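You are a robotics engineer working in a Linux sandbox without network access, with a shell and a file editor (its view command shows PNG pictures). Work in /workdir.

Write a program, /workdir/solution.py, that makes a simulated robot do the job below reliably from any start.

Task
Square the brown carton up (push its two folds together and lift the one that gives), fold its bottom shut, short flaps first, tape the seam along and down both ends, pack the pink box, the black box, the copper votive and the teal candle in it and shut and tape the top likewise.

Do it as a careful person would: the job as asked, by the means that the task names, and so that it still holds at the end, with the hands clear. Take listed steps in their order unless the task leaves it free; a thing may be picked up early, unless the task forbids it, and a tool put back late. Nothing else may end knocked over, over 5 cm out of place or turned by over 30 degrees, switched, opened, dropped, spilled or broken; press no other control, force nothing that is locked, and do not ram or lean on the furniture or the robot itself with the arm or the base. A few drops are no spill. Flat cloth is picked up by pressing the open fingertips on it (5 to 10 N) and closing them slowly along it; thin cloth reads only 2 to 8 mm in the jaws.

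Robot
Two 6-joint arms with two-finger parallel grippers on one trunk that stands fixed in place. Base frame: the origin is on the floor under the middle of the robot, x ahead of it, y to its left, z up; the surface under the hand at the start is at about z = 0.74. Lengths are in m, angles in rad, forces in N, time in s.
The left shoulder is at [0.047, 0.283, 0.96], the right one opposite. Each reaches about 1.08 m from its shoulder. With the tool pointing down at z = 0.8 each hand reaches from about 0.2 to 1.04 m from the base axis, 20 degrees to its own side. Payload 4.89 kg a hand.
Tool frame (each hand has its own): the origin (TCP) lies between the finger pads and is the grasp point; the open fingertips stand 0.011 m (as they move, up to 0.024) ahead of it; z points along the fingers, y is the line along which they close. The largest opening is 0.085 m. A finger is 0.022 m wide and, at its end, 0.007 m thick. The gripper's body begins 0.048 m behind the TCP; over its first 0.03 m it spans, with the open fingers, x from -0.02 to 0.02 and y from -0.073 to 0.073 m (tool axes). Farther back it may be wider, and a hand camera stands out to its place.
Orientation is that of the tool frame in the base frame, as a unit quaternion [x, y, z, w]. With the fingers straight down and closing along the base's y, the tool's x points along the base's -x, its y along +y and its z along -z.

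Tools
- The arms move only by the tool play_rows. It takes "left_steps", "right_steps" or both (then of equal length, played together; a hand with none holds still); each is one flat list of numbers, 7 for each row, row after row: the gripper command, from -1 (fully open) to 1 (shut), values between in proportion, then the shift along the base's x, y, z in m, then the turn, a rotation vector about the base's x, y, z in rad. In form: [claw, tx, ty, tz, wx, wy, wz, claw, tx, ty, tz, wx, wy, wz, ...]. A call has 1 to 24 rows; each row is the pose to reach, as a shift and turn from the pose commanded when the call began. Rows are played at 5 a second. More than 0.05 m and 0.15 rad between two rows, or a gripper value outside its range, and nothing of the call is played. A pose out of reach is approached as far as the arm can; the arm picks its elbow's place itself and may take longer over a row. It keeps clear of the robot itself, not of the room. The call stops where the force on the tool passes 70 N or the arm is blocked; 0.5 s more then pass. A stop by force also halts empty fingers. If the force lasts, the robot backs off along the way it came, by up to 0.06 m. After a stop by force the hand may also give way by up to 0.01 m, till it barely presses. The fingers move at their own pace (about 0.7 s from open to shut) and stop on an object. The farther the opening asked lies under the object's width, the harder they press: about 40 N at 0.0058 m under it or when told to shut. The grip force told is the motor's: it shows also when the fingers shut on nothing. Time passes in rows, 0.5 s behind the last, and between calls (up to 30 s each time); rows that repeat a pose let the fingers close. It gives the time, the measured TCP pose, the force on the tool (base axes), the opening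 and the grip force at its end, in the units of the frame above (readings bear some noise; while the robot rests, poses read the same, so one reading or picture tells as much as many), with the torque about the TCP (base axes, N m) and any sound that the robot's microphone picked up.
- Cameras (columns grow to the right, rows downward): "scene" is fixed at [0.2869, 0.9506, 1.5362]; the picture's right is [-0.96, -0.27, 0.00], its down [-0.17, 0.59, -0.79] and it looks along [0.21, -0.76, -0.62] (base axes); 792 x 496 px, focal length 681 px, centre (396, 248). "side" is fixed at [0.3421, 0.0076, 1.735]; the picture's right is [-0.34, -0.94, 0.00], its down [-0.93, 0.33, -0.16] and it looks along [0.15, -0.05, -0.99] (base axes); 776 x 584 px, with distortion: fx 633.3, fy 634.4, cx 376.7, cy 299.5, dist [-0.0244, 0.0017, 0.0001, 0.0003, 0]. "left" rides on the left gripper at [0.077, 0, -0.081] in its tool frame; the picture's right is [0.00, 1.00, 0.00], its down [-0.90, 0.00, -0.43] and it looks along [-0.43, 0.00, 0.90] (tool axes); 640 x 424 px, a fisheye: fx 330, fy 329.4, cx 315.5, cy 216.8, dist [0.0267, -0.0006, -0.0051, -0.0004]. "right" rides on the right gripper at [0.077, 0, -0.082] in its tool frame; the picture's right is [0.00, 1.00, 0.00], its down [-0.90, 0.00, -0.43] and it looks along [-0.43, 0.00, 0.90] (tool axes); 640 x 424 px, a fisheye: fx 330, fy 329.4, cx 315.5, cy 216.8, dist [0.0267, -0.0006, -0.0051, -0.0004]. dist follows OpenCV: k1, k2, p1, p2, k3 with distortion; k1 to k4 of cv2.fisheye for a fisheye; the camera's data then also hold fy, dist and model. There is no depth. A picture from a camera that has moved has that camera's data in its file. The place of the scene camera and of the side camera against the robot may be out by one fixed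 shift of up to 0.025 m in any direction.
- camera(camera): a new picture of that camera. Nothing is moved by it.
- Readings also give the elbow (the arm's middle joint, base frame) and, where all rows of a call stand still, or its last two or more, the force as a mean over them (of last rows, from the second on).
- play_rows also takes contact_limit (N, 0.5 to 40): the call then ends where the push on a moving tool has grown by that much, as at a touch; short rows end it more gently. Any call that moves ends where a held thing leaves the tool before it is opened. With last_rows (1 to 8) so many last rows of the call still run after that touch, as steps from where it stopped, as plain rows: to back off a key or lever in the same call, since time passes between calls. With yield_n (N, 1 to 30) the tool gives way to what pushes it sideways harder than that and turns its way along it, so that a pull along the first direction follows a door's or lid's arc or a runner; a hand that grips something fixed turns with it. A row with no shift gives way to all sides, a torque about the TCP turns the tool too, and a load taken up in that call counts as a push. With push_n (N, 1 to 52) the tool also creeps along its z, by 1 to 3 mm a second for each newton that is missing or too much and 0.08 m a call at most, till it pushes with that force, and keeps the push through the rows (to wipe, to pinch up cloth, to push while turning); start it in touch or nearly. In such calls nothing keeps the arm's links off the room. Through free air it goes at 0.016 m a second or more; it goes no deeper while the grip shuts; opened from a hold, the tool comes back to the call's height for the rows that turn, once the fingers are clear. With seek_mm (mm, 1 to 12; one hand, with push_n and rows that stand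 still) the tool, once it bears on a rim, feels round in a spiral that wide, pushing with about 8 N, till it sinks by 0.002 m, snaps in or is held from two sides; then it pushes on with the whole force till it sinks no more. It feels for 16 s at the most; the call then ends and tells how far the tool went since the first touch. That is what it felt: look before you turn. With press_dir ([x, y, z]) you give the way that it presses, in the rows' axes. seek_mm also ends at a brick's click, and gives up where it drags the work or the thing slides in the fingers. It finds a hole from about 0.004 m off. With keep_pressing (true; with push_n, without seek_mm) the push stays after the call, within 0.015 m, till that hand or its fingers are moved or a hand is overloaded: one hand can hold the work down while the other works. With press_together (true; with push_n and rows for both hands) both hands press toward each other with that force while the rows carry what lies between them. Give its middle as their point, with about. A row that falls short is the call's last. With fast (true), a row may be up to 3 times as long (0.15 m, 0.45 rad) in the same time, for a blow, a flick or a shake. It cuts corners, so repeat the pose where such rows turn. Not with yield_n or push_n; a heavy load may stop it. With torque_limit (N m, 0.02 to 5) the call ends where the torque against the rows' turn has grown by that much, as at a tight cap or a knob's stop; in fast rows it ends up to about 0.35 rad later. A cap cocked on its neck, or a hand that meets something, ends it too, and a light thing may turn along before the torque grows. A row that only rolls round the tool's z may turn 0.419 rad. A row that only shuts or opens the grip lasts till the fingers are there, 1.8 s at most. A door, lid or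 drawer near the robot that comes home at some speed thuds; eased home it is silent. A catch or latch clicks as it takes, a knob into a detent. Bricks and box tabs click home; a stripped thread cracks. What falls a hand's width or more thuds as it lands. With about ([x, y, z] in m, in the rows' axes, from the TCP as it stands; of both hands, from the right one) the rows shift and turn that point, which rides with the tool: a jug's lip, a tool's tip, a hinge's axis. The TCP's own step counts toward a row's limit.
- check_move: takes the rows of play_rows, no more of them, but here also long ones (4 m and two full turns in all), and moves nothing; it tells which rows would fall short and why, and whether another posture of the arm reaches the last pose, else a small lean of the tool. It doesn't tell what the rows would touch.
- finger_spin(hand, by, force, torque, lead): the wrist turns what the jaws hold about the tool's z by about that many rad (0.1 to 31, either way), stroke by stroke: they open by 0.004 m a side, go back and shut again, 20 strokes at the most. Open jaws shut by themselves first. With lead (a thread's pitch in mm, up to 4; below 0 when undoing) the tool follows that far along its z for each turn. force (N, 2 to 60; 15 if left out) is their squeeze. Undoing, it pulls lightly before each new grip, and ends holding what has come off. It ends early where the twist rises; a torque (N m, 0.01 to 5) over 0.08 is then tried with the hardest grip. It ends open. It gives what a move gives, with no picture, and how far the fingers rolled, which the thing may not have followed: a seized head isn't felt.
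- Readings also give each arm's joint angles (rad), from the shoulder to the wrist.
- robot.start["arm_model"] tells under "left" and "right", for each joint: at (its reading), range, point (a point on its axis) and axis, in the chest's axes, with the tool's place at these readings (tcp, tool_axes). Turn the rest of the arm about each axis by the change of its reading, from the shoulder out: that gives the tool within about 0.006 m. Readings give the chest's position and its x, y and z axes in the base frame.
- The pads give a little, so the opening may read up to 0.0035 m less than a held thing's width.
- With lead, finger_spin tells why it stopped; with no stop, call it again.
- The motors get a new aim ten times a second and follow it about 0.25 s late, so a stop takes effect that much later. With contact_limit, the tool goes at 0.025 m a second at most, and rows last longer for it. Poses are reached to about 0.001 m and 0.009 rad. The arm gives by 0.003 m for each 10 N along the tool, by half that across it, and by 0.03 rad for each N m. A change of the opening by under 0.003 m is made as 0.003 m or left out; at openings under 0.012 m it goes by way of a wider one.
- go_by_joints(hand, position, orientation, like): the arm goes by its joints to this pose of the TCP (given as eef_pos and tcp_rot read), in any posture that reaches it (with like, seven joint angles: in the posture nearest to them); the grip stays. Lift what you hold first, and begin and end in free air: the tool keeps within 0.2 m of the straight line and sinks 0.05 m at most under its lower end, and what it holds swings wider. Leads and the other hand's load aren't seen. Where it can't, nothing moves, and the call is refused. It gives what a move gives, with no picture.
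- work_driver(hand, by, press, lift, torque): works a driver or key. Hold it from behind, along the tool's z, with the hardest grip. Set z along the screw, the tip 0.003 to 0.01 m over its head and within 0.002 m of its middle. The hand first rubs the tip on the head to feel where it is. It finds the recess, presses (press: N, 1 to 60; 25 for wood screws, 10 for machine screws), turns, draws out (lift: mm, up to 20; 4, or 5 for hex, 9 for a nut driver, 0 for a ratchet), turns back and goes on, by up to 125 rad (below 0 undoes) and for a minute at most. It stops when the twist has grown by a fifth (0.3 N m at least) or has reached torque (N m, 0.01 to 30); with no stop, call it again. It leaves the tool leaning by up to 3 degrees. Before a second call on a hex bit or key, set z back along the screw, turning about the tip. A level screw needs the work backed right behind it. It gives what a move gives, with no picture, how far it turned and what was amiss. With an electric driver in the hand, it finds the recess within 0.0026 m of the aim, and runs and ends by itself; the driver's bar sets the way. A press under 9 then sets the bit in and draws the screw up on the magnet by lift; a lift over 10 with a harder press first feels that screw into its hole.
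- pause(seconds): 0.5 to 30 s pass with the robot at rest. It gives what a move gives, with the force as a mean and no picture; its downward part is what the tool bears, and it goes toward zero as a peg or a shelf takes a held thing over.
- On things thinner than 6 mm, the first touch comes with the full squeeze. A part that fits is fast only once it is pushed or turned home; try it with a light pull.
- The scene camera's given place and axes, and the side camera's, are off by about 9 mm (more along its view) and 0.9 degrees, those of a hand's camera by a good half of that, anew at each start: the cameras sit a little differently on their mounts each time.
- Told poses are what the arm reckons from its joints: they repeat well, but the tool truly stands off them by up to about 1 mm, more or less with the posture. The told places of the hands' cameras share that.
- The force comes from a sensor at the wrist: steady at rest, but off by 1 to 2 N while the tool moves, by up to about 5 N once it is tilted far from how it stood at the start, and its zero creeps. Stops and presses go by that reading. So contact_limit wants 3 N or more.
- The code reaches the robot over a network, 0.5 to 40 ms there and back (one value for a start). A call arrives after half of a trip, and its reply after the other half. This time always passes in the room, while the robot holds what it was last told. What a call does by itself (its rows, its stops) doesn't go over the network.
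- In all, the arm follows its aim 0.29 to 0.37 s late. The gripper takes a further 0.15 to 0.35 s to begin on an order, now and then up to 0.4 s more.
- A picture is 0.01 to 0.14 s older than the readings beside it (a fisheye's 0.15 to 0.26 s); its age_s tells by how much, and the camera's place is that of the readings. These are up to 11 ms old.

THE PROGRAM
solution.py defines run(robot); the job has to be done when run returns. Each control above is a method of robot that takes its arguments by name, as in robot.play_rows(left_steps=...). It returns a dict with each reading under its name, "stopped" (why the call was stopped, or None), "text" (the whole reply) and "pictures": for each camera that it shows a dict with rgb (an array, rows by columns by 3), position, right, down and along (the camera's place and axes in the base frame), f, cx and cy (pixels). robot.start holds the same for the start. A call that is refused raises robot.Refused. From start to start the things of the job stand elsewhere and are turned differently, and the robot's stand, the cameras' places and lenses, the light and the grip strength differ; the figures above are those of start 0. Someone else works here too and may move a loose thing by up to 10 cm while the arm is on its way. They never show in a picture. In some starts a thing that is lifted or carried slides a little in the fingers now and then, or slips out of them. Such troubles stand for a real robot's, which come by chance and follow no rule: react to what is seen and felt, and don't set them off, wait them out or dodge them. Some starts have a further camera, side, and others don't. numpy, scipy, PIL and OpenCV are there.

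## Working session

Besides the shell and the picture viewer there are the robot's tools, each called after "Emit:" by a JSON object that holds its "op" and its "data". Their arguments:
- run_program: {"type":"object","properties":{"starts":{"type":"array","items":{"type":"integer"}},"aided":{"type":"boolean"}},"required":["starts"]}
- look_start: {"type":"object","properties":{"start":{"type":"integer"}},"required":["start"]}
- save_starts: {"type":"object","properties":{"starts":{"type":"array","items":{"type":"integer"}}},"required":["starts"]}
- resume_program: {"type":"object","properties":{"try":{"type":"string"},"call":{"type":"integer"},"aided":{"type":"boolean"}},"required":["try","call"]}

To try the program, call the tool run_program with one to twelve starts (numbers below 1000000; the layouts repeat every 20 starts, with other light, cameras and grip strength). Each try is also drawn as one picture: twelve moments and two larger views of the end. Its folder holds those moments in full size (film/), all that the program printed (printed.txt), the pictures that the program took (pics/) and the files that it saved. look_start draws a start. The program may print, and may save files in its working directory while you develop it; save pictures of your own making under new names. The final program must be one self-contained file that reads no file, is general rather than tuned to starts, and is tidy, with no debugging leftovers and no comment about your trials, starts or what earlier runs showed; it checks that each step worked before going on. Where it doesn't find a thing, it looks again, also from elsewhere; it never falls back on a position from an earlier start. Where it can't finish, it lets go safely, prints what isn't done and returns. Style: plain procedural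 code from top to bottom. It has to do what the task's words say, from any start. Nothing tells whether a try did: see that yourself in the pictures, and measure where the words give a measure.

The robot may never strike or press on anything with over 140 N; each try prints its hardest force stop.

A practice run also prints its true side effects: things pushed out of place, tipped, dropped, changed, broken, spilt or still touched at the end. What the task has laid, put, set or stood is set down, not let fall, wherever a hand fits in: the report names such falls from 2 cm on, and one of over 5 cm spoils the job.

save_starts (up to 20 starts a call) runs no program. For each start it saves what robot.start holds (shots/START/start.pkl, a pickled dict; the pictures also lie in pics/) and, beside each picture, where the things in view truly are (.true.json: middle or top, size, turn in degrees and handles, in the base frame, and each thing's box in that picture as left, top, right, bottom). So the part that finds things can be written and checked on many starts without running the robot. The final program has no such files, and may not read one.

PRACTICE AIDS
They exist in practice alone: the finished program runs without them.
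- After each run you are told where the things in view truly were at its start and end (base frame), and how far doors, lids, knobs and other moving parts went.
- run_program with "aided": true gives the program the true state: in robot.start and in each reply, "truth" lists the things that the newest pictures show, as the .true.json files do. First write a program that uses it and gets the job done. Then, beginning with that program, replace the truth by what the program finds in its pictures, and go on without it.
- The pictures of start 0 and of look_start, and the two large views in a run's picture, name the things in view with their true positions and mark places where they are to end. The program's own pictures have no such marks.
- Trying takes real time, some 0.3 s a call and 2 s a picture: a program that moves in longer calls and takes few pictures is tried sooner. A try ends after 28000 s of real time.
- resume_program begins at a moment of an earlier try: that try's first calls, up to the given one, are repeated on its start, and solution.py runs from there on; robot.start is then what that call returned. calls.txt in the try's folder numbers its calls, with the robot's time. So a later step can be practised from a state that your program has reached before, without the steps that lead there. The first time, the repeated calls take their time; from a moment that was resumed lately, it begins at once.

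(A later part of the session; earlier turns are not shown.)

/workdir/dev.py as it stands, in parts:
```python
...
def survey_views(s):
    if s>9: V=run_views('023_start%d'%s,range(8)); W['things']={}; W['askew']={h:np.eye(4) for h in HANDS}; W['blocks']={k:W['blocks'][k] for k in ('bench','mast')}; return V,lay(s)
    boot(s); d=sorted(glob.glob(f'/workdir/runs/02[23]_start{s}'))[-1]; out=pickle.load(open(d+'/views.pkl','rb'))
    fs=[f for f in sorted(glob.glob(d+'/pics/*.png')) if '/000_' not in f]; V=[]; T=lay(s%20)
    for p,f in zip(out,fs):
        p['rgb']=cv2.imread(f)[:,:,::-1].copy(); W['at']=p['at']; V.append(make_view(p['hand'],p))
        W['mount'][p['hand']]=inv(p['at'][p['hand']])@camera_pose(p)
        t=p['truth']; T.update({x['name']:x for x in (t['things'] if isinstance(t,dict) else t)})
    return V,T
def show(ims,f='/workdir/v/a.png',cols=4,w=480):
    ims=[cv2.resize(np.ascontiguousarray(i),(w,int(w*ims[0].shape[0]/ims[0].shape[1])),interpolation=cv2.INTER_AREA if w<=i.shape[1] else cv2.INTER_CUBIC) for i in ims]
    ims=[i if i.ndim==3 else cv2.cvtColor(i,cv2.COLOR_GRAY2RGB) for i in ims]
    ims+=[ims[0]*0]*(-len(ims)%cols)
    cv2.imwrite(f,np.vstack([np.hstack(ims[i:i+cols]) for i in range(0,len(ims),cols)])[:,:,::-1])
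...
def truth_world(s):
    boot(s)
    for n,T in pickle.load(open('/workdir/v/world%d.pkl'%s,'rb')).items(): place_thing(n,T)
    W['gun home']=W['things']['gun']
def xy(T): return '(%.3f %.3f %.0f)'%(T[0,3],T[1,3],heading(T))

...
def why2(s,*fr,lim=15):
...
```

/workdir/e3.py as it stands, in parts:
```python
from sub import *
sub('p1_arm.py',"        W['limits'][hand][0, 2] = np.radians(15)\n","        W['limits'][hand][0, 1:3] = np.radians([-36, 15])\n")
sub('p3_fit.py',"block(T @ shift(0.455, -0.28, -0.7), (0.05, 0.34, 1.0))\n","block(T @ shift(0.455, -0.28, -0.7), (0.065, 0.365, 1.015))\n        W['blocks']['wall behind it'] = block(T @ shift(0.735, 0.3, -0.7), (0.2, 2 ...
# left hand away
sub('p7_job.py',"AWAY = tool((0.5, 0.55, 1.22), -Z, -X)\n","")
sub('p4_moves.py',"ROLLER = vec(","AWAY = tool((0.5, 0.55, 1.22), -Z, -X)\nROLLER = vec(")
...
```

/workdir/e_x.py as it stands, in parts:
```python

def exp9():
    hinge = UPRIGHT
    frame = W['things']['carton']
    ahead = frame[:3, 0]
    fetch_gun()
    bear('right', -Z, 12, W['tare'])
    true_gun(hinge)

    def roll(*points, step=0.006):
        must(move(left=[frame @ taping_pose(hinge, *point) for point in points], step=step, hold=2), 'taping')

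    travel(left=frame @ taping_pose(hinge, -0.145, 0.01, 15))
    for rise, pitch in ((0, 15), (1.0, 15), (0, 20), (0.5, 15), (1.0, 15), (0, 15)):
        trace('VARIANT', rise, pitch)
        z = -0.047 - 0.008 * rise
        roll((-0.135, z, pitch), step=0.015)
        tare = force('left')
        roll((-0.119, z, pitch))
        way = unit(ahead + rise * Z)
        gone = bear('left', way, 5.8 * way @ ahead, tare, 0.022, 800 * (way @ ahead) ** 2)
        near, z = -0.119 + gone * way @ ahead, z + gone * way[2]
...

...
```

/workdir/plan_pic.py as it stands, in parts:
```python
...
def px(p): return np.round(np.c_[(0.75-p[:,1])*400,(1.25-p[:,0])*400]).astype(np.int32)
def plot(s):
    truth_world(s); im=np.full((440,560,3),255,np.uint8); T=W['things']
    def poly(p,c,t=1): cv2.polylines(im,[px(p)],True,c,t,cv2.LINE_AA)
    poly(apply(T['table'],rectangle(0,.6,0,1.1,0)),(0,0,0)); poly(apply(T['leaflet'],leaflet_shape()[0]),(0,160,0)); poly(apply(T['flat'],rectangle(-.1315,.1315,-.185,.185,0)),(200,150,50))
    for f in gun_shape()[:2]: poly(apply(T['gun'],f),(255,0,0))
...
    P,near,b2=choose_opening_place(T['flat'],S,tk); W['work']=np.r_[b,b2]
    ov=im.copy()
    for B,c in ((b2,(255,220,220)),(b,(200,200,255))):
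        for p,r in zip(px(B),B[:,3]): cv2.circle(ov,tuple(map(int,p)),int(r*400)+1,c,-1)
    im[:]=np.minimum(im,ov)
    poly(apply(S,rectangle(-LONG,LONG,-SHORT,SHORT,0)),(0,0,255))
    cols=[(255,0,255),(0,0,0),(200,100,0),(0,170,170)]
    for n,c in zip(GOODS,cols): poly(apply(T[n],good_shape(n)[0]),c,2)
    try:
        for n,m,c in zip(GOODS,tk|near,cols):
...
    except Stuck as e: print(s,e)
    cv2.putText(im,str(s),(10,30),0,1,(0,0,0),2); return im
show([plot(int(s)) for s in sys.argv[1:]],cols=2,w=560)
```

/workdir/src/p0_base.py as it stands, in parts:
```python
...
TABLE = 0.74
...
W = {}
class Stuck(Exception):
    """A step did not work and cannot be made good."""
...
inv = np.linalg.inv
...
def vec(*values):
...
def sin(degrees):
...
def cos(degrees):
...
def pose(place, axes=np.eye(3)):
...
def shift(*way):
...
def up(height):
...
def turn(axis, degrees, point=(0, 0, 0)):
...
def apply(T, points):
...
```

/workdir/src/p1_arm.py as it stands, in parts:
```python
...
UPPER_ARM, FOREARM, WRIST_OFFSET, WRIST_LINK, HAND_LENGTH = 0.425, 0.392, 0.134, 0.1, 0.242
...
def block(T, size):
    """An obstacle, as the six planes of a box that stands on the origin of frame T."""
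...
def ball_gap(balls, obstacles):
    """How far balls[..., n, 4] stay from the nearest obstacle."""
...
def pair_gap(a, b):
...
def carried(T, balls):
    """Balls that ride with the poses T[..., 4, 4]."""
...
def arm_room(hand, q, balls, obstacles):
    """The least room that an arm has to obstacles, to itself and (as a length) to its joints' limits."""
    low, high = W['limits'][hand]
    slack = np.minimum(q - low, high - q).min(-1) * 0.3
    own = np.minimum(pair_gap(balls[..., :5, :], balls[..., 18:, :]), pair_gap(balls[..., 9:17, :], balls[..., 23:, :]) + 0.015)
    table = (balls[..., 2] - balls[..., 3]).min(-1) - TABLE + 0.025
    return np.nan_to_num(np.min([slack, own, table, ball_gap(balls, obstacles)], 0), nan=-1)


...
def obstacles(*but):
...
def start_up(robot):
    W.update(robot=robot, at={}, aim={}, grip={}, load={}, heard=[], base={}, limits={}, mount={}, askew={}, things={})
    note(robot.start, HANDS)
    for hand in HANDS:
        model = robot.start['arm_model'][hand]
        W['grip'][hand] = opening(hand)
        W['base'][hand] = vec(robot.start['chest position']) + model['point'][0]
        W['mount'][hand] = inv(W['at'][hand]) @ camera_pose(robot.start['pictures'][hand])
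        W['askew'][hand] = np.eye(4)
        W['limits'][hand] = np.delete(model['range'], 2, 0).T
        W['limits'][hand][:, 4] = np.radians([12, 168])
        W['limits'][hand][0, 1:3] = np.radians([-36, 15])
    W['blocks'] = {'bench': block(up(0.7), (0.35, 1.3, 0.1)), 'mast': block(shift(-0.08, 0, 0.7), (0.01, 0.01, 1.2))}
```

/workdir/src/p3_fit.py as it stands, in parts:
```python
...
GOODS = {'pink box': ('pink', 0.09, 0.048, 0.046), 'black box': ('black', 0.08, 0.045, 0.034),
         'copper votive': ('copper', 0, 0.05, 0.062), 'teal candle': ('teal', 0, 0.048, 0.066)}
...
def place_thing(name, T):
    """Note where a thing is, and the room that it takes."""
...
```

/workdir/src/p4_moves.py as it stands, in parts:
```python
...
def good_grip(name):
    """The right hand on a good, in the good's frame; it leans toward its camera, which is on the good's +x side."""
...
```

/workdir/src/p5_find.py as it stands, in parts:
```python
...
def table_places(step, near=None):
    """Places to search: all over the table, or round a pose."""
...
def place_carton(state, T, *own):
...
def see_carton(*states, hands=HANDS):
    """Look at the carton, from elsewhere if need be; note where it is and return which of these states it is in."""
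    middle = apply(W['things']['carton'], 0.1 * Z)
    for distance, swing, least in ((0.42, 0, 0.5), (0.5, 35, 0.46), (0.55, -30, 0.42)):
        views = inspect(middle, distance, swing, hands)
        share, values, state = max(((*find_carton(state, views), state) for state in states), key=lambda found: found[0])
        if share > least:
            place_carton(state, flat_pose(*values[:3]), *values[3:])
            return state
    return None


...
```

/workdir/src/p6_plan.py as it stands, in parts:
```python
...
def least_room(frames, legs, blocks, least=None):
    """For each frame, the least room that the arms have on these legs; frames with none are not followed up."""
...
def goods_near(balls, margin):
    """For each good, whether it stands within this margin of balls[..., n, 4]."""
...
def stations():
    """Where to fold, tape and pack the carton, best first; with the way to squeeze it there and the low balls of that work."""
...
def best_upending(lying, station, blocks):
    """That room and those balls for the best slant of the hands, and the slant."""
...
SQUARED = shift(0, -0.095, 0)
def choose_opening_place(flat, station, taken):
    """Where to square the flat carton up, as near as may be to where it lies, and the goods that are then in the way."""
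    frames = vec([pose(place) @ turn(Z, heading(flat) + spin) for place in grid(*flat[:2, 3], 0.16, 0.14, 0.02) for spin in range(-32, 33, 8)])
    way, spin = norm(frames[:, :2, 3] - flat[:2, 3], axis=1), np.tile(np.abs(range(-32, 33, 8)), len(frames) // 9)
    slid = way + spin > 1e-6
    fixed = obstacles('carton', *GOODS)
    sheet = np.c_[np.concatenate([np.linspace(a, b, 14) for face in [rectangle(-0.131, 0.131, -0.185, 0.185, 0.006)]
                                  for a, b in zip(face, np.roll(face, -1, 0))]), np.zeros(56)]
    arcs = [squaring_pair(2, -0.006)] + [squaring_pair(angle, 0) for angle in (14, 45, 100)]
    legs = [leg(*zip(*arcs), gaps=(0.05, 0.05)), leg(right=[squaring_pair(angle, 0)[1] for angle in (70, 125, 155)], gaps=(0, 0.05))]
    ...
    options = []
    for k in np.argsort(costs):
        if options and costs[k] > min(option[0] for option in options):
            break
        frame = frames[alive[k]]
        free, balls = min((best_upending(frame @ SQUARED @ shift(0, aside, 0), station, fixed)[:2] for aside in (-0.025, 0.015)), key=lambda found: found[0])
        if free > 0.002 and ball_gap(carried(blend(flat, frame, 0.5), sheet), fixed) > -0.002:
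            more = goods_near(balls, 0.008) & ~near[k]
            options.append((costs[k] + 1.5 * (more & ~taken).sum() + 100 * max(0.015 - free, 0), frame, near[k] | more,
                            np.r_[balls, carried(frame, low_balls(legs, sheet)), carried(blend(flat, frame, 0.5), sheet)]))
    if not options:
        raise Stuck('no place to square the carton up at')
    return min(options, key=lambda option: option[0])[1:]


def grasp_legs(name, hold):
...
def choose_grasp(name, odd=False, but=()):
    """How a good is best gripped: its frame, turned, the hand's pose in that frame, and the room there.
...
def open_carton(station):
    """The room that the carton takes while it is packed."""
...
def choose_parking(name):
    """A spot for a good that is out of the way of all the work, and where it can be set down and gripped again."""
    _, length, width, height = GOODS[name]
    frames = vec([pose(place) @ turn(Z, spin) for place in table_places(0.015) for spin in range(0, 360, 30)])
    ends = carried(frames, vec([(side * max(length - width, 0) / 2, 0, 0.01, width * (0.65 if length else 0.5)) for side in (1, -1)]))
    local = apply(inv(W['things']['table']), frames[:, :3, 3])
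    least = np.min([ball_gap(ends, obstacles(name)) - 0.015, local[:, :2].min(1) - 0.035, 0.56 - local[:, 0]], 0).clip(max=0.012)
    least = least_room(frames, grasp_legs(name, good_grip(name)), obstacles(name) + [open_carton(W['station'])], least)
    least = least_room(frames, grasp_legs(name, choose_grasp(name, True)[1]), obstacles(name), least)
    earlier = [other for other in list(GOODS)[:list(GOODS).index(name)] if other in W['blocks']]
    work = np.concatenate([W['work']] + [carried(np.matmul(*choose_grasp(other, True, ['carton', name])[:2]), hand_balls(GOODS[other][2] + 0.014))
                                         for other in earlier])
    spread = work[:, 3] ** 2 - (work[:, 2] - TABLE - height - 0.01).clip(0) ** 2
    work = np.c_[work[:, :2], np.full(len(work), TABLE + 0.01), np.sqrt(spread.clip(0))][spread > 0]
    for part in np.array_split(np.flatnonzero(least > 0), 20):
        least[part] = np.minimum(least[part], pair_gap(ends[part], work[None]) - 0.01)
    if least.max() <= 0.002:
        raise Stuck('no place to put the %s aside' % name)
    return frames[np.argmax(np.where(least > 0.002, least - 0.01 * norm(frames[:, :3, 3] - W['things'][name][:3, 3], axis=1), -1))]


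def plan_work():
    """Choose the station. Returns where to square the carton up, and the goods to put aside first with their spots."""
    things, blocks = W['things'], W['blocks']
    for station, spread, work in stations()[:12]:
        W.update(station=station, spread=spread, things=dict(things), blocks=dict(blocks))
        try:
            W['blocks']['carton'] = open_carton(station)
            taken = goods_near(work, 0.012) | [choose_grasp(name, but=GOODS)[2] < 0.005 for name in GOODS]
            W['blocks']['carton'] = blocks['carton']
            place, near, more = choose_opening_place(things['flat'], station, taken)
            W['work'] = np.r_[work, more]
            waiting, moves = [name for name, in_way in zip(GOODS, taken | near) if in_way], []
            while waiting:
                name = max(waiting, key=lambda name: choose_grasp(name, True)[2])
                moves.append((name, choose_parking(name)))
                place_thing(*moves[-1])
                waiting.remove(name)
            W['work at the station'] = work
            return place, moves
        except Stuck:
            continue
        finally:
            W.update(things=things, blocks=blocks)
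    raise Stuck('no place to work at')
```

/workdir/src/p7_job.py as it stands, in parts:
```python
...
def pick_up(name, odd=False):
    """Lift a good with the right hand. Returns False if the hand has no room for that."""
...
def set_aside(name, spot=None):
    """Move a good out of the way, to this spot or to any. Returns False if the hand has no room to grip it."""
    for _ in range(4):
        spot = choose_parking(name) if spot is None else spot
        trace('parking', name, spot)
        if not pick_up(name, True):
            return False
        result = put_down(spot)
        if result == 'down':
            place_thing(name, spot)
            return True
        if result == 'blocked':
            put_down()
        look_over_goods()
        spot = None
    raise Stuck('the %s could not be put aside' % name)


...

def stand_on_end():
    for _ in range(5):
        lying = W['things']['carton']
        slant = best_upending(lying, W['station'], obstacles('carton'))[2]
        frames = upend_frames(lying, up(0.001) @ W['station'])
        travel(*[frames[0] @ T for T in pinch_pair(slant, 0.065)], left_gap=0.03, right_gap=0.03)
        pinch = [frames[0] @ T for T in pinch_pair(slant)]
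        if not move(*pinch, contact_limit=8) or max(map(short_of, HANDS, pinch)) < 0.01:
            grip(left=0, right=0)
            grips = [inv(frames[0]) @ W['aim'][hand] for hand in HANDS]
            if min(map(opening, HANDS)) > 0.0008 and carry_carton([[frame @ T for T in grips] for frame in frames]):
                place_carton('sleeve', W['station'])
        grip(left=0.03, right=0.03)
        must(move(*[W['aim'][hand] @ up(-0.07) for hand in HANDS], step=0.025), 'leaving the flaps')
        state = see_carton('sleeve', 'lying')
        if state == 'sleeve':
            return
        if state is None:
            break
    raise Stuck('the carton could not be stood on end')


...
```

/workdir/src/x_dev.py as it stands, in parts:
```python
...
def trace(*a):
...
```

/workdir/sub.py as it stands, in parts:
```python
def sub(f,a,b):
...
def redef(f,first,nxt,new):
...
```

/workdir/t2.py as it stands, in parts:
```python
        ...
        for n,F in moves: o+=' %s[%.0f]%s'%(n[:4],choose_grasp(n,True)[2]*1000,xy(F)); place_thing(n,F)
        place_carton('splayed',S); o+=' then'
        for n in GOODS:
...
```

View /workdir/runs/041_start104/film/08_83s.png

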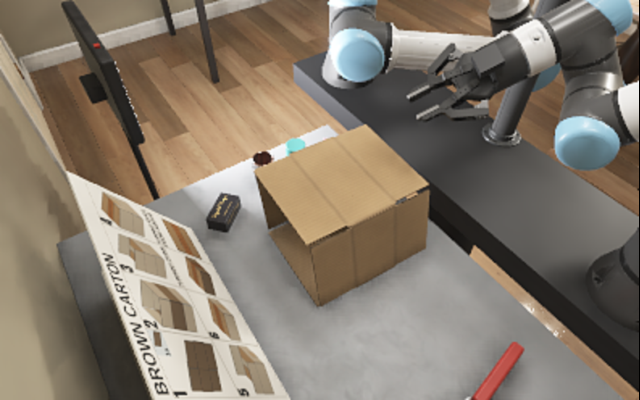

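```bash
cd /workdir && cat sub.py && python3 - <<'EOF'
from sub import *
sub('p1_arm.py','''    """The least room that an arm has to obstacles, to itself and (as a length) to its joints' limits."""
    low, high = W['limits'][hand]
    slack = np.minimum(q - low, high - q).min(-1) * 0.3
''','''    """The least room that an arm has to obstacles, to itself, to its joints' limits and to a wrist right over the shoulder."""
    low, high = W['limits'][hand]
    bend = q[..., 1] + q[..., 2]
    radius = UPPER_ARM * np.sin(q[..., 1]) + FOREARM * np.sin(bend) + WRIST_LINK * np.cos(bend - q[..., 3])
    slack = np.minimum(np.minimum(q - low, high - q).min(-1) * 0.3, radius - 0.1)
''')
sub('p1_arm.py',"np.radians([-36, 15])","np.radians([-55, 15])")
sub('p1_arm.py',"""    W['blocks'] = {'bench': block(up(0.7), (0.35, 1.3, 0.1)), 'mast': block(shift(-0.08, 0, 0.7), (0.01, 0.01, 1.2))}""",
"""    W['blocks'] = {'bench': block(up(0.7), (0.35, 1.3, 0.1)), 'mast': block(shift(-0.08, 0, 0.7), (0.01, 0.01, 1.2)),
                   'head': block(shift(-0.02, 0, 1.49), (0.16, 0.18, 0.17))}""")
EOF
sed -i "s/for k in ('bench','mast')/for k in ('bench','mast','head')/" dev.py; time ./par t2.py
```

```text
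def sub(f,a,b):
    f='/workdir/src/'+f if not f.startswith('/') else f
    s=open(f).read(); assert s.count(a)==1,(f,a,s.count(a)); open(f,'w').write(s.replace(a,b))
def redef(f,first,nxt,new):
    f='/workdir/src/'+f; s=open(f).read(); a=s.index(first); b=s.index(nxt,a+1) if nxt else len(s); open(f,'w').write(s[:a]+new+s[b:])
0 st#0 (0.520 0.000 8) 23 | slide (0.000 0.000 0) copp[24](0.705 -0.170 0) then 22 25 28 40 6.5s
1 st#0 (0.520 0.040 8) 23 | slide (0.000 0.000 0) teal[47](0.435 -0.155 -150) pink[42](0.540 -0.155 -60) then 26 34 12 17 9.2s
2 st#0 (0.500 0.060 16) 23 | slide (0.000 0.000 -0) pink[15](0.390 -0.140 -150) blac[8](0.615 -0.110 -120) then 16 29 40 19 10.1s
3 no place to work at 8.7s
4 st#0 (0.440 0.020 16) 18 | slide (0.000 0.000 -32) then 17 33 32 16 4.5s
5 st#0 (0.460 -0.020 8) 23 | slide (-0.000 -0.020 8) teal[47](0.675 -0.170 0) pink[31](0.735 -0.095 0) copp[27](0.780 -0.185 180) blac[7](0.585 -0.185 -30) then 12 19 15 39 14.6s
6 st#0 (0.420 0.000 8) 17 | slide (-0.014 0.042 -0) pink[40](0.300 0.295 0) teal[30](0.600 -0.170 0) copp[24](0.465 -0.185 -120) blac[20](0.720 -0.110 60) then 26 13 14 23 14.3s
7 st#0 (0.500 0.060 16) 23 | slide (0.000 0.000 0) copp[26](0.360 -0.125 180) teal[23](0.615 -0.230 30) then 30 35 40 40 10.6s
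8 st#0 (0.420 -0.020 8) 22 | slide (-0.000 0.000 0) pink[17](0.435 -0.215 -90) then 12 35 13 39 5.9s
9 st#0 (0.440 -0.060 16) 16 | slide (-0.030 -0.026 -0) pink[35](0.450 -0.260 -120) blac[35](0.525 0.145 30) copp[34](0.600 0.205 0) teal[28](0.630 0.280 -150) then 23 21 35 40 15.5s
10 st#0 (0.420 0.000 8) 6 | slide (0.001 -0.020 24) teal[30](0.600 -0.125 0) copp[24](0.690 -0.125 180) pink[14](0.765 -0.035 120) then 18 14 30 24 11.7s
11 st#0 (0.440 -0.020 0) 11 | slide (0.072 -0.053 8) teal[47](0.660 -0.020 0) pink[35](0.615 0.130 0) blac[35](0.570 0.235 90) then 14 32 15 17 13.2s
12 st#0 (0.500 0.020 8) 23 | slide (0.000 0.000 0) copp[25](0.690 -0.110 0) pink[21](0.840 -0.050 150) teal[43](0.735 0.115 150) then 14 15 17 22 13.8s
13 st#0 (0.460 -0.020 8) 23 | slide (0.042 -0.014 8) teal[37](0.675 -0.110 0) copp[26](0.300 -0.230 0) blac[25](0.465 -0.215 -90) pink[35](0.585 -0.230 30) then 40 24 13 14 16.4s
14 st#0 (0.540 0.040 8) 15 | slide (0.000 -0.000 -0) teal[28](0.390 -0.125 -150) blac[15](0.435 -0.200 0) then 31 18 17 31 8.7s
15 st#0 (0.440 -0.020 8) 23 | slide (0.061 -0.039 -0) pink[43](0.600 -0.185 -90) copp[29](0.300 -0.185 -90) then 17 5 17 28 10.2s
16 st#0 (0.420 -0.020 16) 10 | slide (0.060 -0.002 -8) pink[21](0.315 -0.275 -30) then 24 14 13 31 5.4s
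17 st#0 (0.480 0.020 16) 23 | slide (0.000 0.000 -0) copp[37](0.375 -0.170 -150) pink[17](0.615 -0.170 0) then 31 35 16 27 9.6s
18 st#0 (0.480 0.000 8) 23 | slide (0.026 0.011 -0) pink[32](0.480 -0.200 -90) then 15 35 30 39 5.7s
19 st#0 (0.420 -0.020 8) 13 | slide (0.024 -0.014 16) pink[35](0.315 -0.215 -150) teal[30](0.600 -0.140 0) copp[24](0.435 -0.215 -120) blac[13](0.540 -0.230 30) then 21 33 12 19 15.6s
real	1m50.778s
user	3m18.179s
sys	0m10.583s
```

```bash
cd /workdir && cat > t3b.py <<'EOF'
exec(open('dev.py').read()); import traceback
s=int(sys.argv[1]); truth_world(s)
for n,T in W['things'].items(): print(n,xy(T))
S=stations(); print(len(S),[(xy(a),b) for a,b,_ in S[:12]])
src=open('src/p6_plan.py').read(); src=src[src.index('def plan_work'):].replace("        except Stuck:\n            continue","        except Stuck as e:\n            print(xy(station),spread,e,locals().get('waiting'),[(n,xy(T)) for n,T in locals().get('moves',[])])")
exec(src)
try: plan_work()
except Stuck as e: print(e)
EOF
python3 t3b.py 3; cat plan_pic.py | head -30
```

```text
flat (0.758 0.093 -16)
table (0.328 -0.019 -45)
leaflet (0.978 -0.112 -39)
gun (0.992 0.334 -42)
pink box (0.734 -0.265 158)
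black box (0.557 -0.133 46)
copper votive (0.557 0.081 0)
teal candle (0.467 0.053 0)
1 [('(0.540 -0.020 16)', 32)]
(0.540 -0.020 16) 32 no place to put the copper votive aside ['pink box', 'copper votive'] [('black box', '(0.570 -0.200 -120)'), ('teal candle', '(0.660 -0.200 30)')]
no place to work at
exec(open('dev.py').read())
def px(p): return np.round(np.c_[(0.75-p[:,1])*400,(1.25-p[:,0])*400]).astype(np.int32)
def plot(s):
    truth_world(s); im=np.full((440,560,3),255,np.uint8); T=W['things']
    def poly(p,c,t=1): cv2.polylines(im,[px(p)],True,c,t,cv2.LINE_AA)
    poly(apply(T['table'],rectangle(0,.6,0,1.1,0)),(0,0,0)); poly(apply(T['leaflet'],leaflet_shape()[0]),(0,160,0)); poly(apply(T['flat'],rectangle(-.1315,.1315,-.185,.185,0)),(200,150,50))
    for f in gun_shape()[:2]: poly(apply(T['gun'],f),(255,0,0))
    S,sp,b=stations()[0]; tk=goods_near(b,.012)| [choose_grasp(name, blocks=[open_carton(S)])[1] < 0.005 for name in GOODS]; W['station']=S
    P,near,b2=choose_opening_place(T['flat'],S,tk); W['work']=np.r_[b,b2]
    ov=im.copy()
    for B,c in ((b2,(255,220,220)),(b,(200,200,255))):
        for p,r in zip(px(B),B[:,3]): cv2.circle(ov,tuple(map(int,p)),int(r*400)+1,c,-1)
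    im[:]=np.minimum(im,ov)
    poly(apply(S,rectangle(-LONG,LONG,-SHORT,SHORT,0)),(0,0,255))
    cols=[(255,0,255),(0,0,0),(200,100,0),(0,170,170)]
    for n,c in zip(GOODS,cols): poly(apply(T[n],good_shape(n)[0]),c,2)
    try:
        for n,m,c in zip(GOODS,tk|near,cols):
            if m: F=choose_parking(n); place_thing(n,F); poly(apply(F,good_shape(n)[0]),c,1)
    except Stuck as e: print(s,e)
    cv2.putText(im,str(s),(10,30),0,1,(0,0,0),2); return im
show([plot(int(s)) for s in sys.argv[1:]],cols=2,w=560)
```

```bash
cd /workdir && sed -i "s/tk=goods_near(b,.012)| .*; W\['station'\]=S/c=W['blocks']['carton']; W['blocks']['carton']=open_carton(S); tk=goods_near(b,.012)|[choose_grasp(name,but=GOODS)[2]<0.005 for name in GOODS]; W['blocks']['carton']=c; W['station']=S/" plan_pic.py && sed -i 's/cols=2,w=560/cols=min(2,len(sys.argv)-1),w=840 if len(sys.argv)==2 else 560/' plan_pic.py && python3 plan_pic.py 3 && python3 - <<'EOF'
exec(open('/workdir/dev.py').read())
why2(3,(0.54,-0.02,16),(0.54,0.0,16),(0.54,0.04,8),(0.56,0.0,8),(0.56,0.04,16),(0.52,-0.02,8),(0.58,0.06,8))
EOF
```

```text
3 no place to put the pink box aside
  (0.54, -0.02, 16) table 0.011 tB1 pair=12 | t45b be=12
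  (0.54, 0.0, 16) table 0.009 tB1 pair=14 | t45b be=11
  (0.54, 0.04, 8) table -0.026 t45b be=-1
  (0.56, 0.0, 8) table 0.017 cU0 lj2=7 | cB1 pair=-9 lj2=-5 | t45b be=-0
  (0.56, 0.04, 16) table -0.005 tB1 pair=10 | t45b be=7
  (0.52, -0.02, 8) table -0.004 t45b be=-5
  (0.58, 0.06, 8) table -0.012 cU0 pair=-4 | cB1 pair=-32 lj2=14 | t45b be=-2
```

View /workdir/v/a.png

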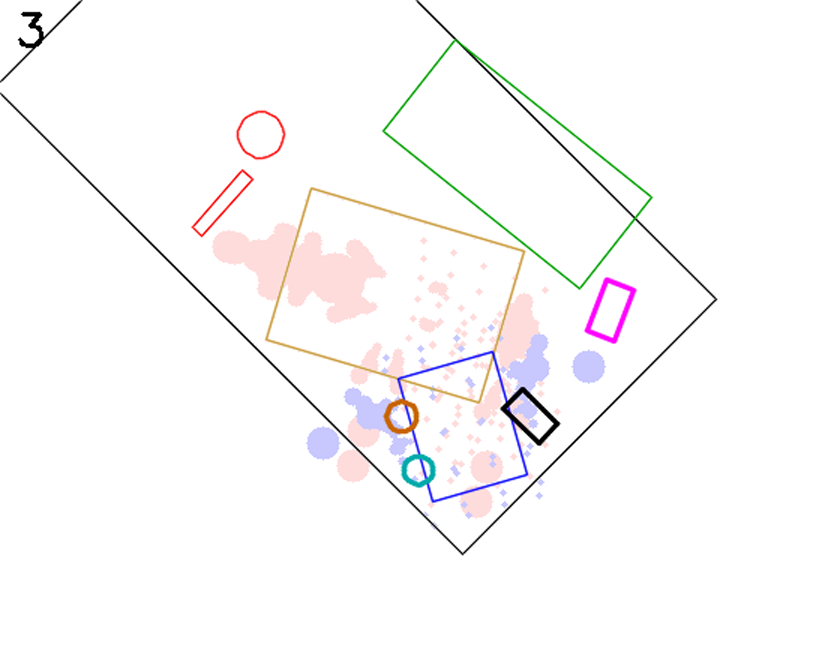

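```bash
cd /workdir && cat > pp2.py <<'EOF'
exec(open('plan_pic.py').read().split('show([plot')[0])
im=plot(3); S=W['station']; work0=W['work']; truth_world(3); W['station']=S; W['work']=work0
name='copper votive'; _, length, width, height = GOODS[name]
for n in ('black box','teal candle'): del W['blocks'][n]
frames = vec([pose(place) @ turn(Z, spin) for place in table_places(0.015) for spin in range(0, 360, 30)])
ends = carried(frames, vec([(side * max(length - width, 0) / 2, 0, 0.01, width * (0.65 if length else 0.5)) for side in (1, -1)]))
local = apply(inv(W['things']['table']), frames[:, :3, 3])
L=[np.min([ball_gap(ends, obstacles(name)) - 0.015, local[:, :2].min(1) - 0.035, 0.56 - local[:, 0]], 0).clip(max=0.012)]
L.append(least_room(frames, grasp_legs(name, good_grip(name)), obstacles(name), L[-1]))
L.append(least_room(frames, grasp_legs(name, good_grip(name)), obstacles(name) + [open_carton(W['station'])], L[-1]))
work=W['work']
spread = work[:, 3] ** 2 - (work[:, 2] - TABLE - height - 0.01).clip(0) ** 2
work = np.c_[work[:, :2], np.full(len(work), TABLE + 0.01), np.sqrt(spread.clip(0))][spread > 0]
least=L[-1].copy()
for part in np.array_split(np.flatnonzero(least > 0), 20): least[part] = np.minimum(least[part], pair_gap(ends[part], work[None]) - 0.01)
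L.append(least)
for l,c in zip(L[1:],((180,180,180),(255,160,0),(0,160,0))):
    for p in px(frames[l>.002,:3,3]): cv2.circle(im,tuple(map(int,p)),2,c,-1)
show([im],cols=1,w=840)
EOF
python3 pp2.py
```

```text
3 no place to put the pink box aside
```

View /workdir/v/a.png

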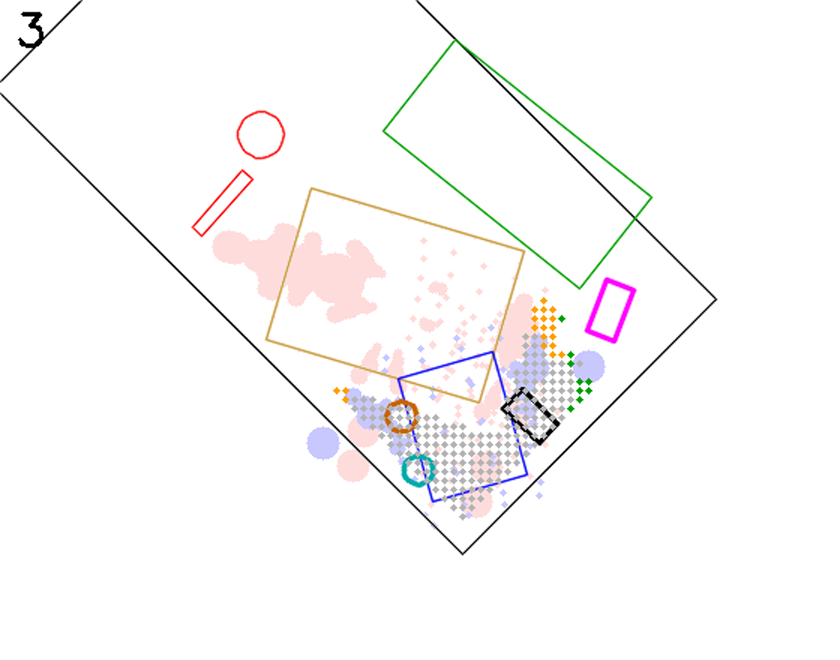

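```bash
cd /workdir && python3 - <<'EOF'
s=open('pp2.py').read()
s=s.replace("name='copper votive';","""lying=W['things']['flat']@SQUARED; place_carton('lying',lying); f,b,sl=best_upending(lying,S,obstacles('carton',*GOODS)); print(f,sl); W['work']=np.r_[stations()[0][2],b]
name='copper votive';""")
open('pp3.py','w').write(s)
EOF
python3 pp3.py
```

```text
3 no place to put the pink box aside
0.029024451576093666 65
```

View /workdir/v/a.png

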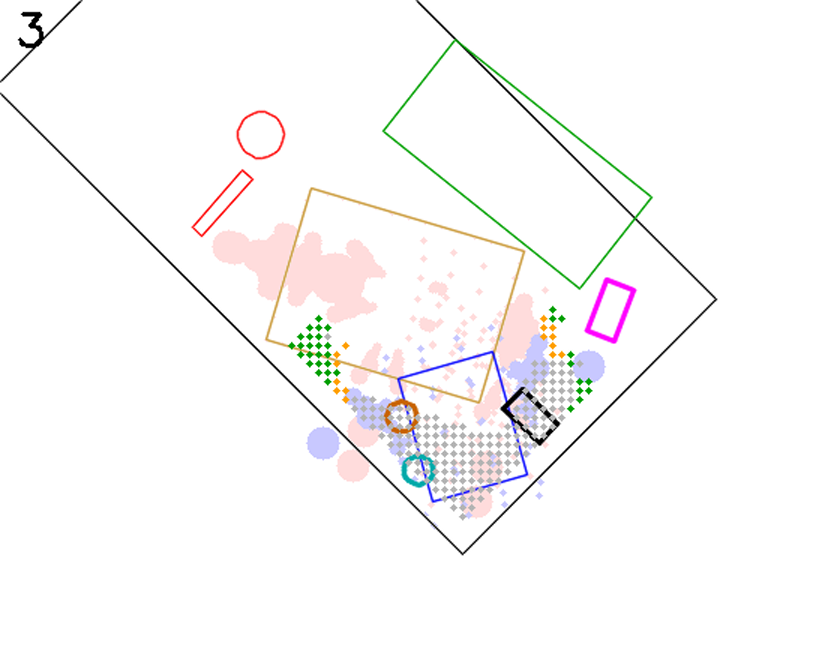

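```bash
cd /workdir && python3 - <<'EOF'
from sub import *
sub('p6_plan.py','''    """Where to square the flat carton up, as near as may be to where it lies, and the goods that are then in the way."""''',
'''    """Where to square the flat carton up, as near as may be to where it lies.

    Also returns the goods in the way of that, and the low balls of that and of standing the carton on end."""''')
sub('p6_plan.py','''100 * max(0.015 - free, 0), frame, near[k] | more,''','''100 * max(0.015 - free, 0), frame, near[k],''')
sub('p6_plan.py','''    """A spot for a good that is out of the way of all the work, and where it can be set down and gripped again."""''',
'''    """A spot for a good that is out of the way of all the work, and where it can be set down and gripped again; or None."""''')
sub('p6_plan.py','''        raise Stuck('no place to put the %s aside' % name)
''','''        return None
''')
redef('p6_plan.py','def plan_work','','''def in_the_way(work, margin):
    """For each good, whether it is this near the work's balls or has too little room to be gripped beside the open carton."""
    carton, W['blocks']['carton'] = W['blocks']['carton'], open_carton(W['station'])
    cramped = [choose_grasp(name, but=GOODS)[2] < margin * 0.4 for name in GOODS]
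    W['blocks']['carton'] = carton
    return goods_near(work, margin) | cramped


def plan_parking(wanted, urgent):
    """Spots for as many of the wanted goods as can be moved, in the order of moving; each is noted as standing there."""
    waiting, moves = [name for name, flag in zip(GOODS, wanted) if flag], []
    while waiting:
        rooms = {name: choose_grasp(name, True)[2] for name in waiting}
        name = max(waiting, key=lambda name: rooms[name] + (rooms[name] > 0.012 and urgent[list(GOODS).index(name)]))
        waiting.remove(name)
        spot = choose_parking(name) if rooms[name] > 0.002 else None
        if spot is not None:
            moves.append((name, spot))
            place_thing(name, spot)
    return moves


def plan_upending():
    """The goods to put aside before the lying carton is stood on end, with their spots; None if one has to stay in the way."""
    W['work'] = np.r_[W['work at the station'], best_upending(W['things']['carton'], W['station'], obstacles('carton', *GOODS))[1]]
    things, blocks = dict(W['things']), dict(W['blocks'])
    moves = plan_parking(in_the_way(W['work'], 0.005), goods_near(W['work'], 0.005))
    clear = not goods_near(W['work'], 0).any()
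    W.update(things=things, blocks=blocks)
    return moves if clear else None


def plan_work():
    """Choose the station. Returns where to square the carton up, and the goods to put aside first with their spots."""
    things, blocks = W['things'], W['blocks']
    for W['station'], W['spread'], work in stations()[:12]:
        W.update({'things': dict(things), 'blocks': dict(blocks), 'work at the station': work})
        try:
            place, near, more = choose_opening_place(things['flat'], W['station'], in_the_way(work, 0.012))
            W['work'] = np.r_[work, more]
            moves = plan_parking(in_the_way(work, 0.012) | near | goods_near(more, 0.008), near)
            place_carton('lying', place @ SQUARED)
            if all(name in dict(moves) for name, flag in zip(GOODS, near) if flag) and plan_upending() is not None:
                return place, moves
        except Stuck:
            continue
        finally:
            W.update(things=things, blocks=blocks)
    raise Stuck('no place to work at')


''')
sub('p7_job.py','''        trace('parking', name, spot)
        if not pick_up(name, True):''','''        trace('parking', name, spot)
        if spot is None or not pick_up(name, True):''')
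sub('p7_job.py','''Returns False if the hand has no room to grip it."""
    for _ in range(4):
        spot''','''Returns False if there is no room for that."""
    for _ in range(4):
        spot''')
sub('p7_job.py','''def stand_on_end():
    for _ in range(5):
        lying = W['things']['carton']
''','''def stand_on_end():
    for _ in range(5):
        moves = plan_upending()
        if moves is None:
            raise Stuck('a good cannot be moved out of the way')
        if not all(set_aside(name, spot) for name, spot in moves):
            continue
        lying = W['things']['carton']
''')
EOF
python3 - <<'EOF'
s=open('/workdir/t2.py').read()
s=s.replace("        place_carton('splayed',S)","        place_carton('lying',P@SQUARED); o+=' |2'\n        for n,F in plan_upending(): o+=' %s[%.0f]%s'%(n[:4],choose_grasp(n,True)[2]*1000,xy(F)); place_thing(n,F)\n        place_carton('splayed',S)")
open('/workdir/t2.py','w').write(s)
EOF
cd /workdir; ./par t2.py
```

```text
0 st#0 (0.520 0.000 8) 23 | slide (0.000 0.000 0) copp[24](0.705 -0.170 0) |2 then 22 25 28 40 6.1s
1 st#0 (0.520 0.040 8) 23 | slide (0.000 0.000 0) teal[47](0.435 -0.155 -150) pink[42](0.540 -0.155 -60) |2 then 26 34 12 17 8.7s
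2 st#0 (0.500 0.060 16) 23 | slide (0.000 0.000 -0) pink[15](0.390 -0.140 -150) blac[8](0.615 -0.110 -120) |2 then 16 29 40 19 9.5s
3 st#0 (0.540 -0.020 16) 12 | slide (-0.000 0.000 -0) blac[35](0.570 -0.200 -120) teal[34](0.660 -0.200 30) |2 copp[15](0.630 0.205 120) then -19/5 11 20 14 22.3s
4 st#0 (0.440 0.020 16) 18 | slide (0.000 0.000 -32) |2 then 17 33 32 16 4.5s
5 st#0 (0.460 -0.020 8) 23 | slide (-0.000 -0.020 8) teal[47](0.675 -0.170 0) pink[31](0.735 -0.095 0) copp[27](0.780 -0.185 180) blac[7](0.585 -0.185 -30) |2 then 12 19 15 39 14.2s
6 st#0 (0.420 0.000 8) 17 | slide (-0.014 0.042 -0) pink[40](0.300 0.295 0) teal[30](0.600 -0.170 0) copp[24](0.465 -0.185 -120) blac[20](0.720 -0.110 60) |2 then 26 13 14 23 14.4s
7 st#0 (0.500 0.060 16) 23 | slide (0.000 0.000 0) teal[23](0.615 -0.230 30) copp[26](0.360 -0.125 180) |2 then 30 35 40 40 10.1s
8 st#0 (0.420 -0.020 8) 22 | slide (-0.000 0.000 0) pink[17](0.435 -0.215 -90) |2 then 12 35 13 39 5.5s
9 st#0 (0.440 -0.060 16) 16 | slide (-0.030 -0.026 -0) pink[35](0.450 -0.260 -120) blac[35](0.525 0.145 30) copp[34](0.600 0.205 0) teal[28](0.630 0.280 -150) |2 then 23 21 35 40 14.5s
10 st#0 (0.420 0.000 8) 6 | slide (0.001 -0.020 24) teal[30](0.600 -0.125 0) pink[14](0.765 -0.035 120) copp[38](0.690 -0.125 180) |2 then 18 14 30 24 11.0s
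11 st#0 (0.440 -0.020 0) 11 | slide (0.072 -0.053 8) pink[35](0.615 0.130 0) teal[47](0.645 -0.005 -30) blac[35](0.570 0.235 90) |2 then 14 32 15 15 12.4s
12 st#0 (0.500 0.020 8) 23 | slide (0.000 0.000 0) pink[21](0.720 -0.095 -30) teal[43](0.840 -0.080 120) copp[25](0.735 0.115 120) |2 then 18 18 20 15 13.0s
13 st#0 (0.460 -0.020 8) 23 | slide (0.042 -0.014 8) teal[37](0.675 -0.110 0) copp[26](0.300 -0.230 0) blac[25](0.465 -0.215 -90) pink[35](0.585 -0.230 30) |2 then 40 24 13 14 16.0s
14 st#0 (0.540 0.040 8) 15 | slide (0.000 -0.000 -0) blac[15](0.435 -0.170 -150) teal[28](0.450 -0.275 60) |2 then 31 17 40 40 8.7s
15 st#0 (0.440 -0.020 8) 23 | slide (0.061 -0.039 -0) pink[43](0.600 -0.185 -90) copp[29](0.300 -0.185 -90) |2 then 17 5 17 28 10.0s
16 st#0 (0.420 -0.020 16) 10 | slide (0.060 -0.002 -8) pink[21](0.315 -0.275 -30) |2 then 24 14 13 31 5.1s
17 st#0 (0.480 0.020 16) 23 | slide (0.000 0.000 -0) copp[37](0.375 -0.170 -150) pink[17](0.615 -0.170 0) |2 then 31 35 16 27 9.3s
18 st#0 (0.480 0.000 8) 23 | slide (0.026 0.011 -0) pink[32](0.480 -0.200 -90) |2 then 15 35 30 39 5.4s
19 st#0 (0.420 -0.020 8) 13 | slide (0.024 -0.014 16) copp[24](0.435 -0.215 -120) blac[13](0.570 -0.230 60) pink[35](0.315 -0.215 -150) teal[18](0.600 -0.140 0) |2 then 21 35 12 19 14.5s
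```

```bash
cd /workdir && cat > t3c.py <<'EOF'
exec(open('dev.py').read())
truth_world(3); P,moves=plan_work(); S=W['station']
for n,F in moves: place_thing(n,F)
place_carton('lying',P@SQUARED)
for n,F in plan_upending(): place_thing(n,F)
place_carton('splayed',S); W['work']=W['work at the station']
F=choose_parking('pink box'); print(F is not None and xy(F), choose_grasp('pink box',True)[1:])
EOF
python3 t3c.py; EXP=e_x.py ./mk 9
```

```text
(0.780 -0.080 60) (array([[ 0.9613,  0.    ,  0.2756, -0.0159],
       [ 0.    , -1.    ,  0.    ,  0.    ],
       [ 0.2756,  0.    , -0.9613,  0.0524],
       [ 0.    ,  0.    ,  0.    ,  1.    ]]), np.float64(0.005479540980159389))
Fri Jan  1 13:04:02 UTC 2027
```

Emit:
{"op": "run_program", "data": {"starts": [102], "aided": true}}

```text
start 102: the program ran to its end; ended at 307 s after 139 calls; force stops 0; side effects: none; picture: runs/045_start102/film.png
truly, at the start (base frame, m): brown carton middle [0.486, 0.236, 0.742], turned -76.0 degrees; pink box middle [0.396, -0.12, 0.763], turned -102.0 degrees; brown carton inside top [0.443, 0.225, 0.823], turned -76.0 degrees; black box middle [0.608, -0.044, 0.757], turned 19.0 degrees; copper votive middle [0.309, -0.079, 0.771], turned 149.0 degrees; teal candle middle [0.306, -0.25, 0.773], turned 167.0 degrees; brown carton left top flap middle [0.565, 0.281, 0.748], turned to 0.0 degrees (shut 90.0, open 0.0); brown carton left wall middle [0.48, 0.26, 0.748], turned to 2.0 degrees (shut 90.0, open 0.0); red tape gun middle [0.473, 0.454, 0.769], turned 3.0 degrees; video lamp switch middle [0.7, -0.452, 1.033], slid to 0.008 (shut 0.0, open 0.008); brown carton front top flap middle [0.575, 0.258, 0.742], turned to 0.0 degrees (shut 90.0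, open 0.0); brown carton left bottom flap middle [0.395, 0.239, 0.748], turned to 0.0 degrees (shut 90.0, open 0.0); brown carton back wall middle [0.525, 0.081, 0.751], turned to 178.0 degrees (shut 90.0, open 0.0); brown carton back bottom flap middle [0.436, 0.058, 0.751], turned to 0.0 degrees (shut 90.0, open 0.0); brown carton front bottom flap middle [0.397, 0.214, 0.742], turned to 0.0 degrees (shut 90.0, open 0.0); carton leaflet middle [0.82, 0.023, 0.873], turned -88.0 degrees
truly, at the end (base frame, m): brown carton middle [0.464, 0.135, 0.871], turned -156.0 degrees; pink box middle [0.39, -0.141, 0.763], turned -150.0 degrees; brown carton inside top [0.497, 0.06, 0.916], turned -156.0 degrees; black box middle [0.616, -0.111, 0.757], turned 60.0 degrees; copper votive middle [0.309, -0.079, 0.771], turned 149.0 degrees; teal candle middle [0.306, -0.25, 0.773], turned 167.0 degrees; brown carton back bottom flap middle [0.508, 0.02, 0.922], turned to 90.2 degrees (shut 90.0, open 0.0); brown carton right bottom flap middle [0.435, 0.031, 0.918], turned to 89.9 degrees (shut 90.0, open 0.0); red tape gun middle [0.462, 0.413, 0.769], turned 23.0 degrees; brown carton back wall middle [0.525, -0.017, 0.871], turned to 92.3 degrees (shut 90.0, open 0.0); brown carton front bottom flap middle [0.481, 0.098, 0.922], turned to 90.2 degrees (shut 90.0, open 0.0); brown carton left bottom flap middle [0.554, 0.087, 0.918], turned to 89.9 degrees (shut 90.0, open 0.0); brown carton right wall middle [0.397, 0.016, 0.871], turned to 87.7 degrees (shut 90.0, open 0.0); brown carton left wall middle [0.592, 0.102, 0.871], turned to 87.7 degrees (shut 90.0, open 0.0); brown carton back top flap middle [0.524, -0.016, 0.78], turned to 1.3 degrees (shut 90.0, open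 0.0); brown carton right top flap middle [0.397, 0.016, 0.784], turned to -0.0 degrees (shut 90.0, open 0.0)
truly, parts that move: brown carton left top flap turns from 90 (shut) to 0 (open) degrees: 0 at the start, 0 to 0 on the way, 0 at the end; brown carton left wall turns from 90 (shut) to 0 (open) degrees: 2 at the start, 2 to 134.9 on the way, 87.7 at the end; video lamp switch slides from 0 (shut) to 8 (open) mm: 8 at the start, 8 to 8 on the way, 8 at the end; brown carton front top flap turns from 90 (shut) to 0 (open) degrees: 0 at the start, 0 to 2.7 on the way, 2.3 at the end; brown carton left bottom flap turns from 90 (shut) to 0 (open) degrees: 0 at the start, -0.1 to 91.5 on the way, 89.9 at the end; brown carton back wall turns from 90 (shut) to 0 (open) degrees: 178 at the start, 45.1 to 178 on the way, 92.3 at the end; brown carton back bottom flap turns from 90 (shut) to 0 (open) degrees: 0 at the start, 0 to 90.3 on the way, 90.2 at the end; brown carton front bottom flap turns from 90 (shut) to 0 (open) degrees: 0 at the start, 0 to 90.3 on the way, 90.2 at the end
FAILED 4 tape its bottom Stuck('lowering the tape gun: stopped in row 9 (left hand): the held thing left the tool; the commanded pose is now the measured one') t=299
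```

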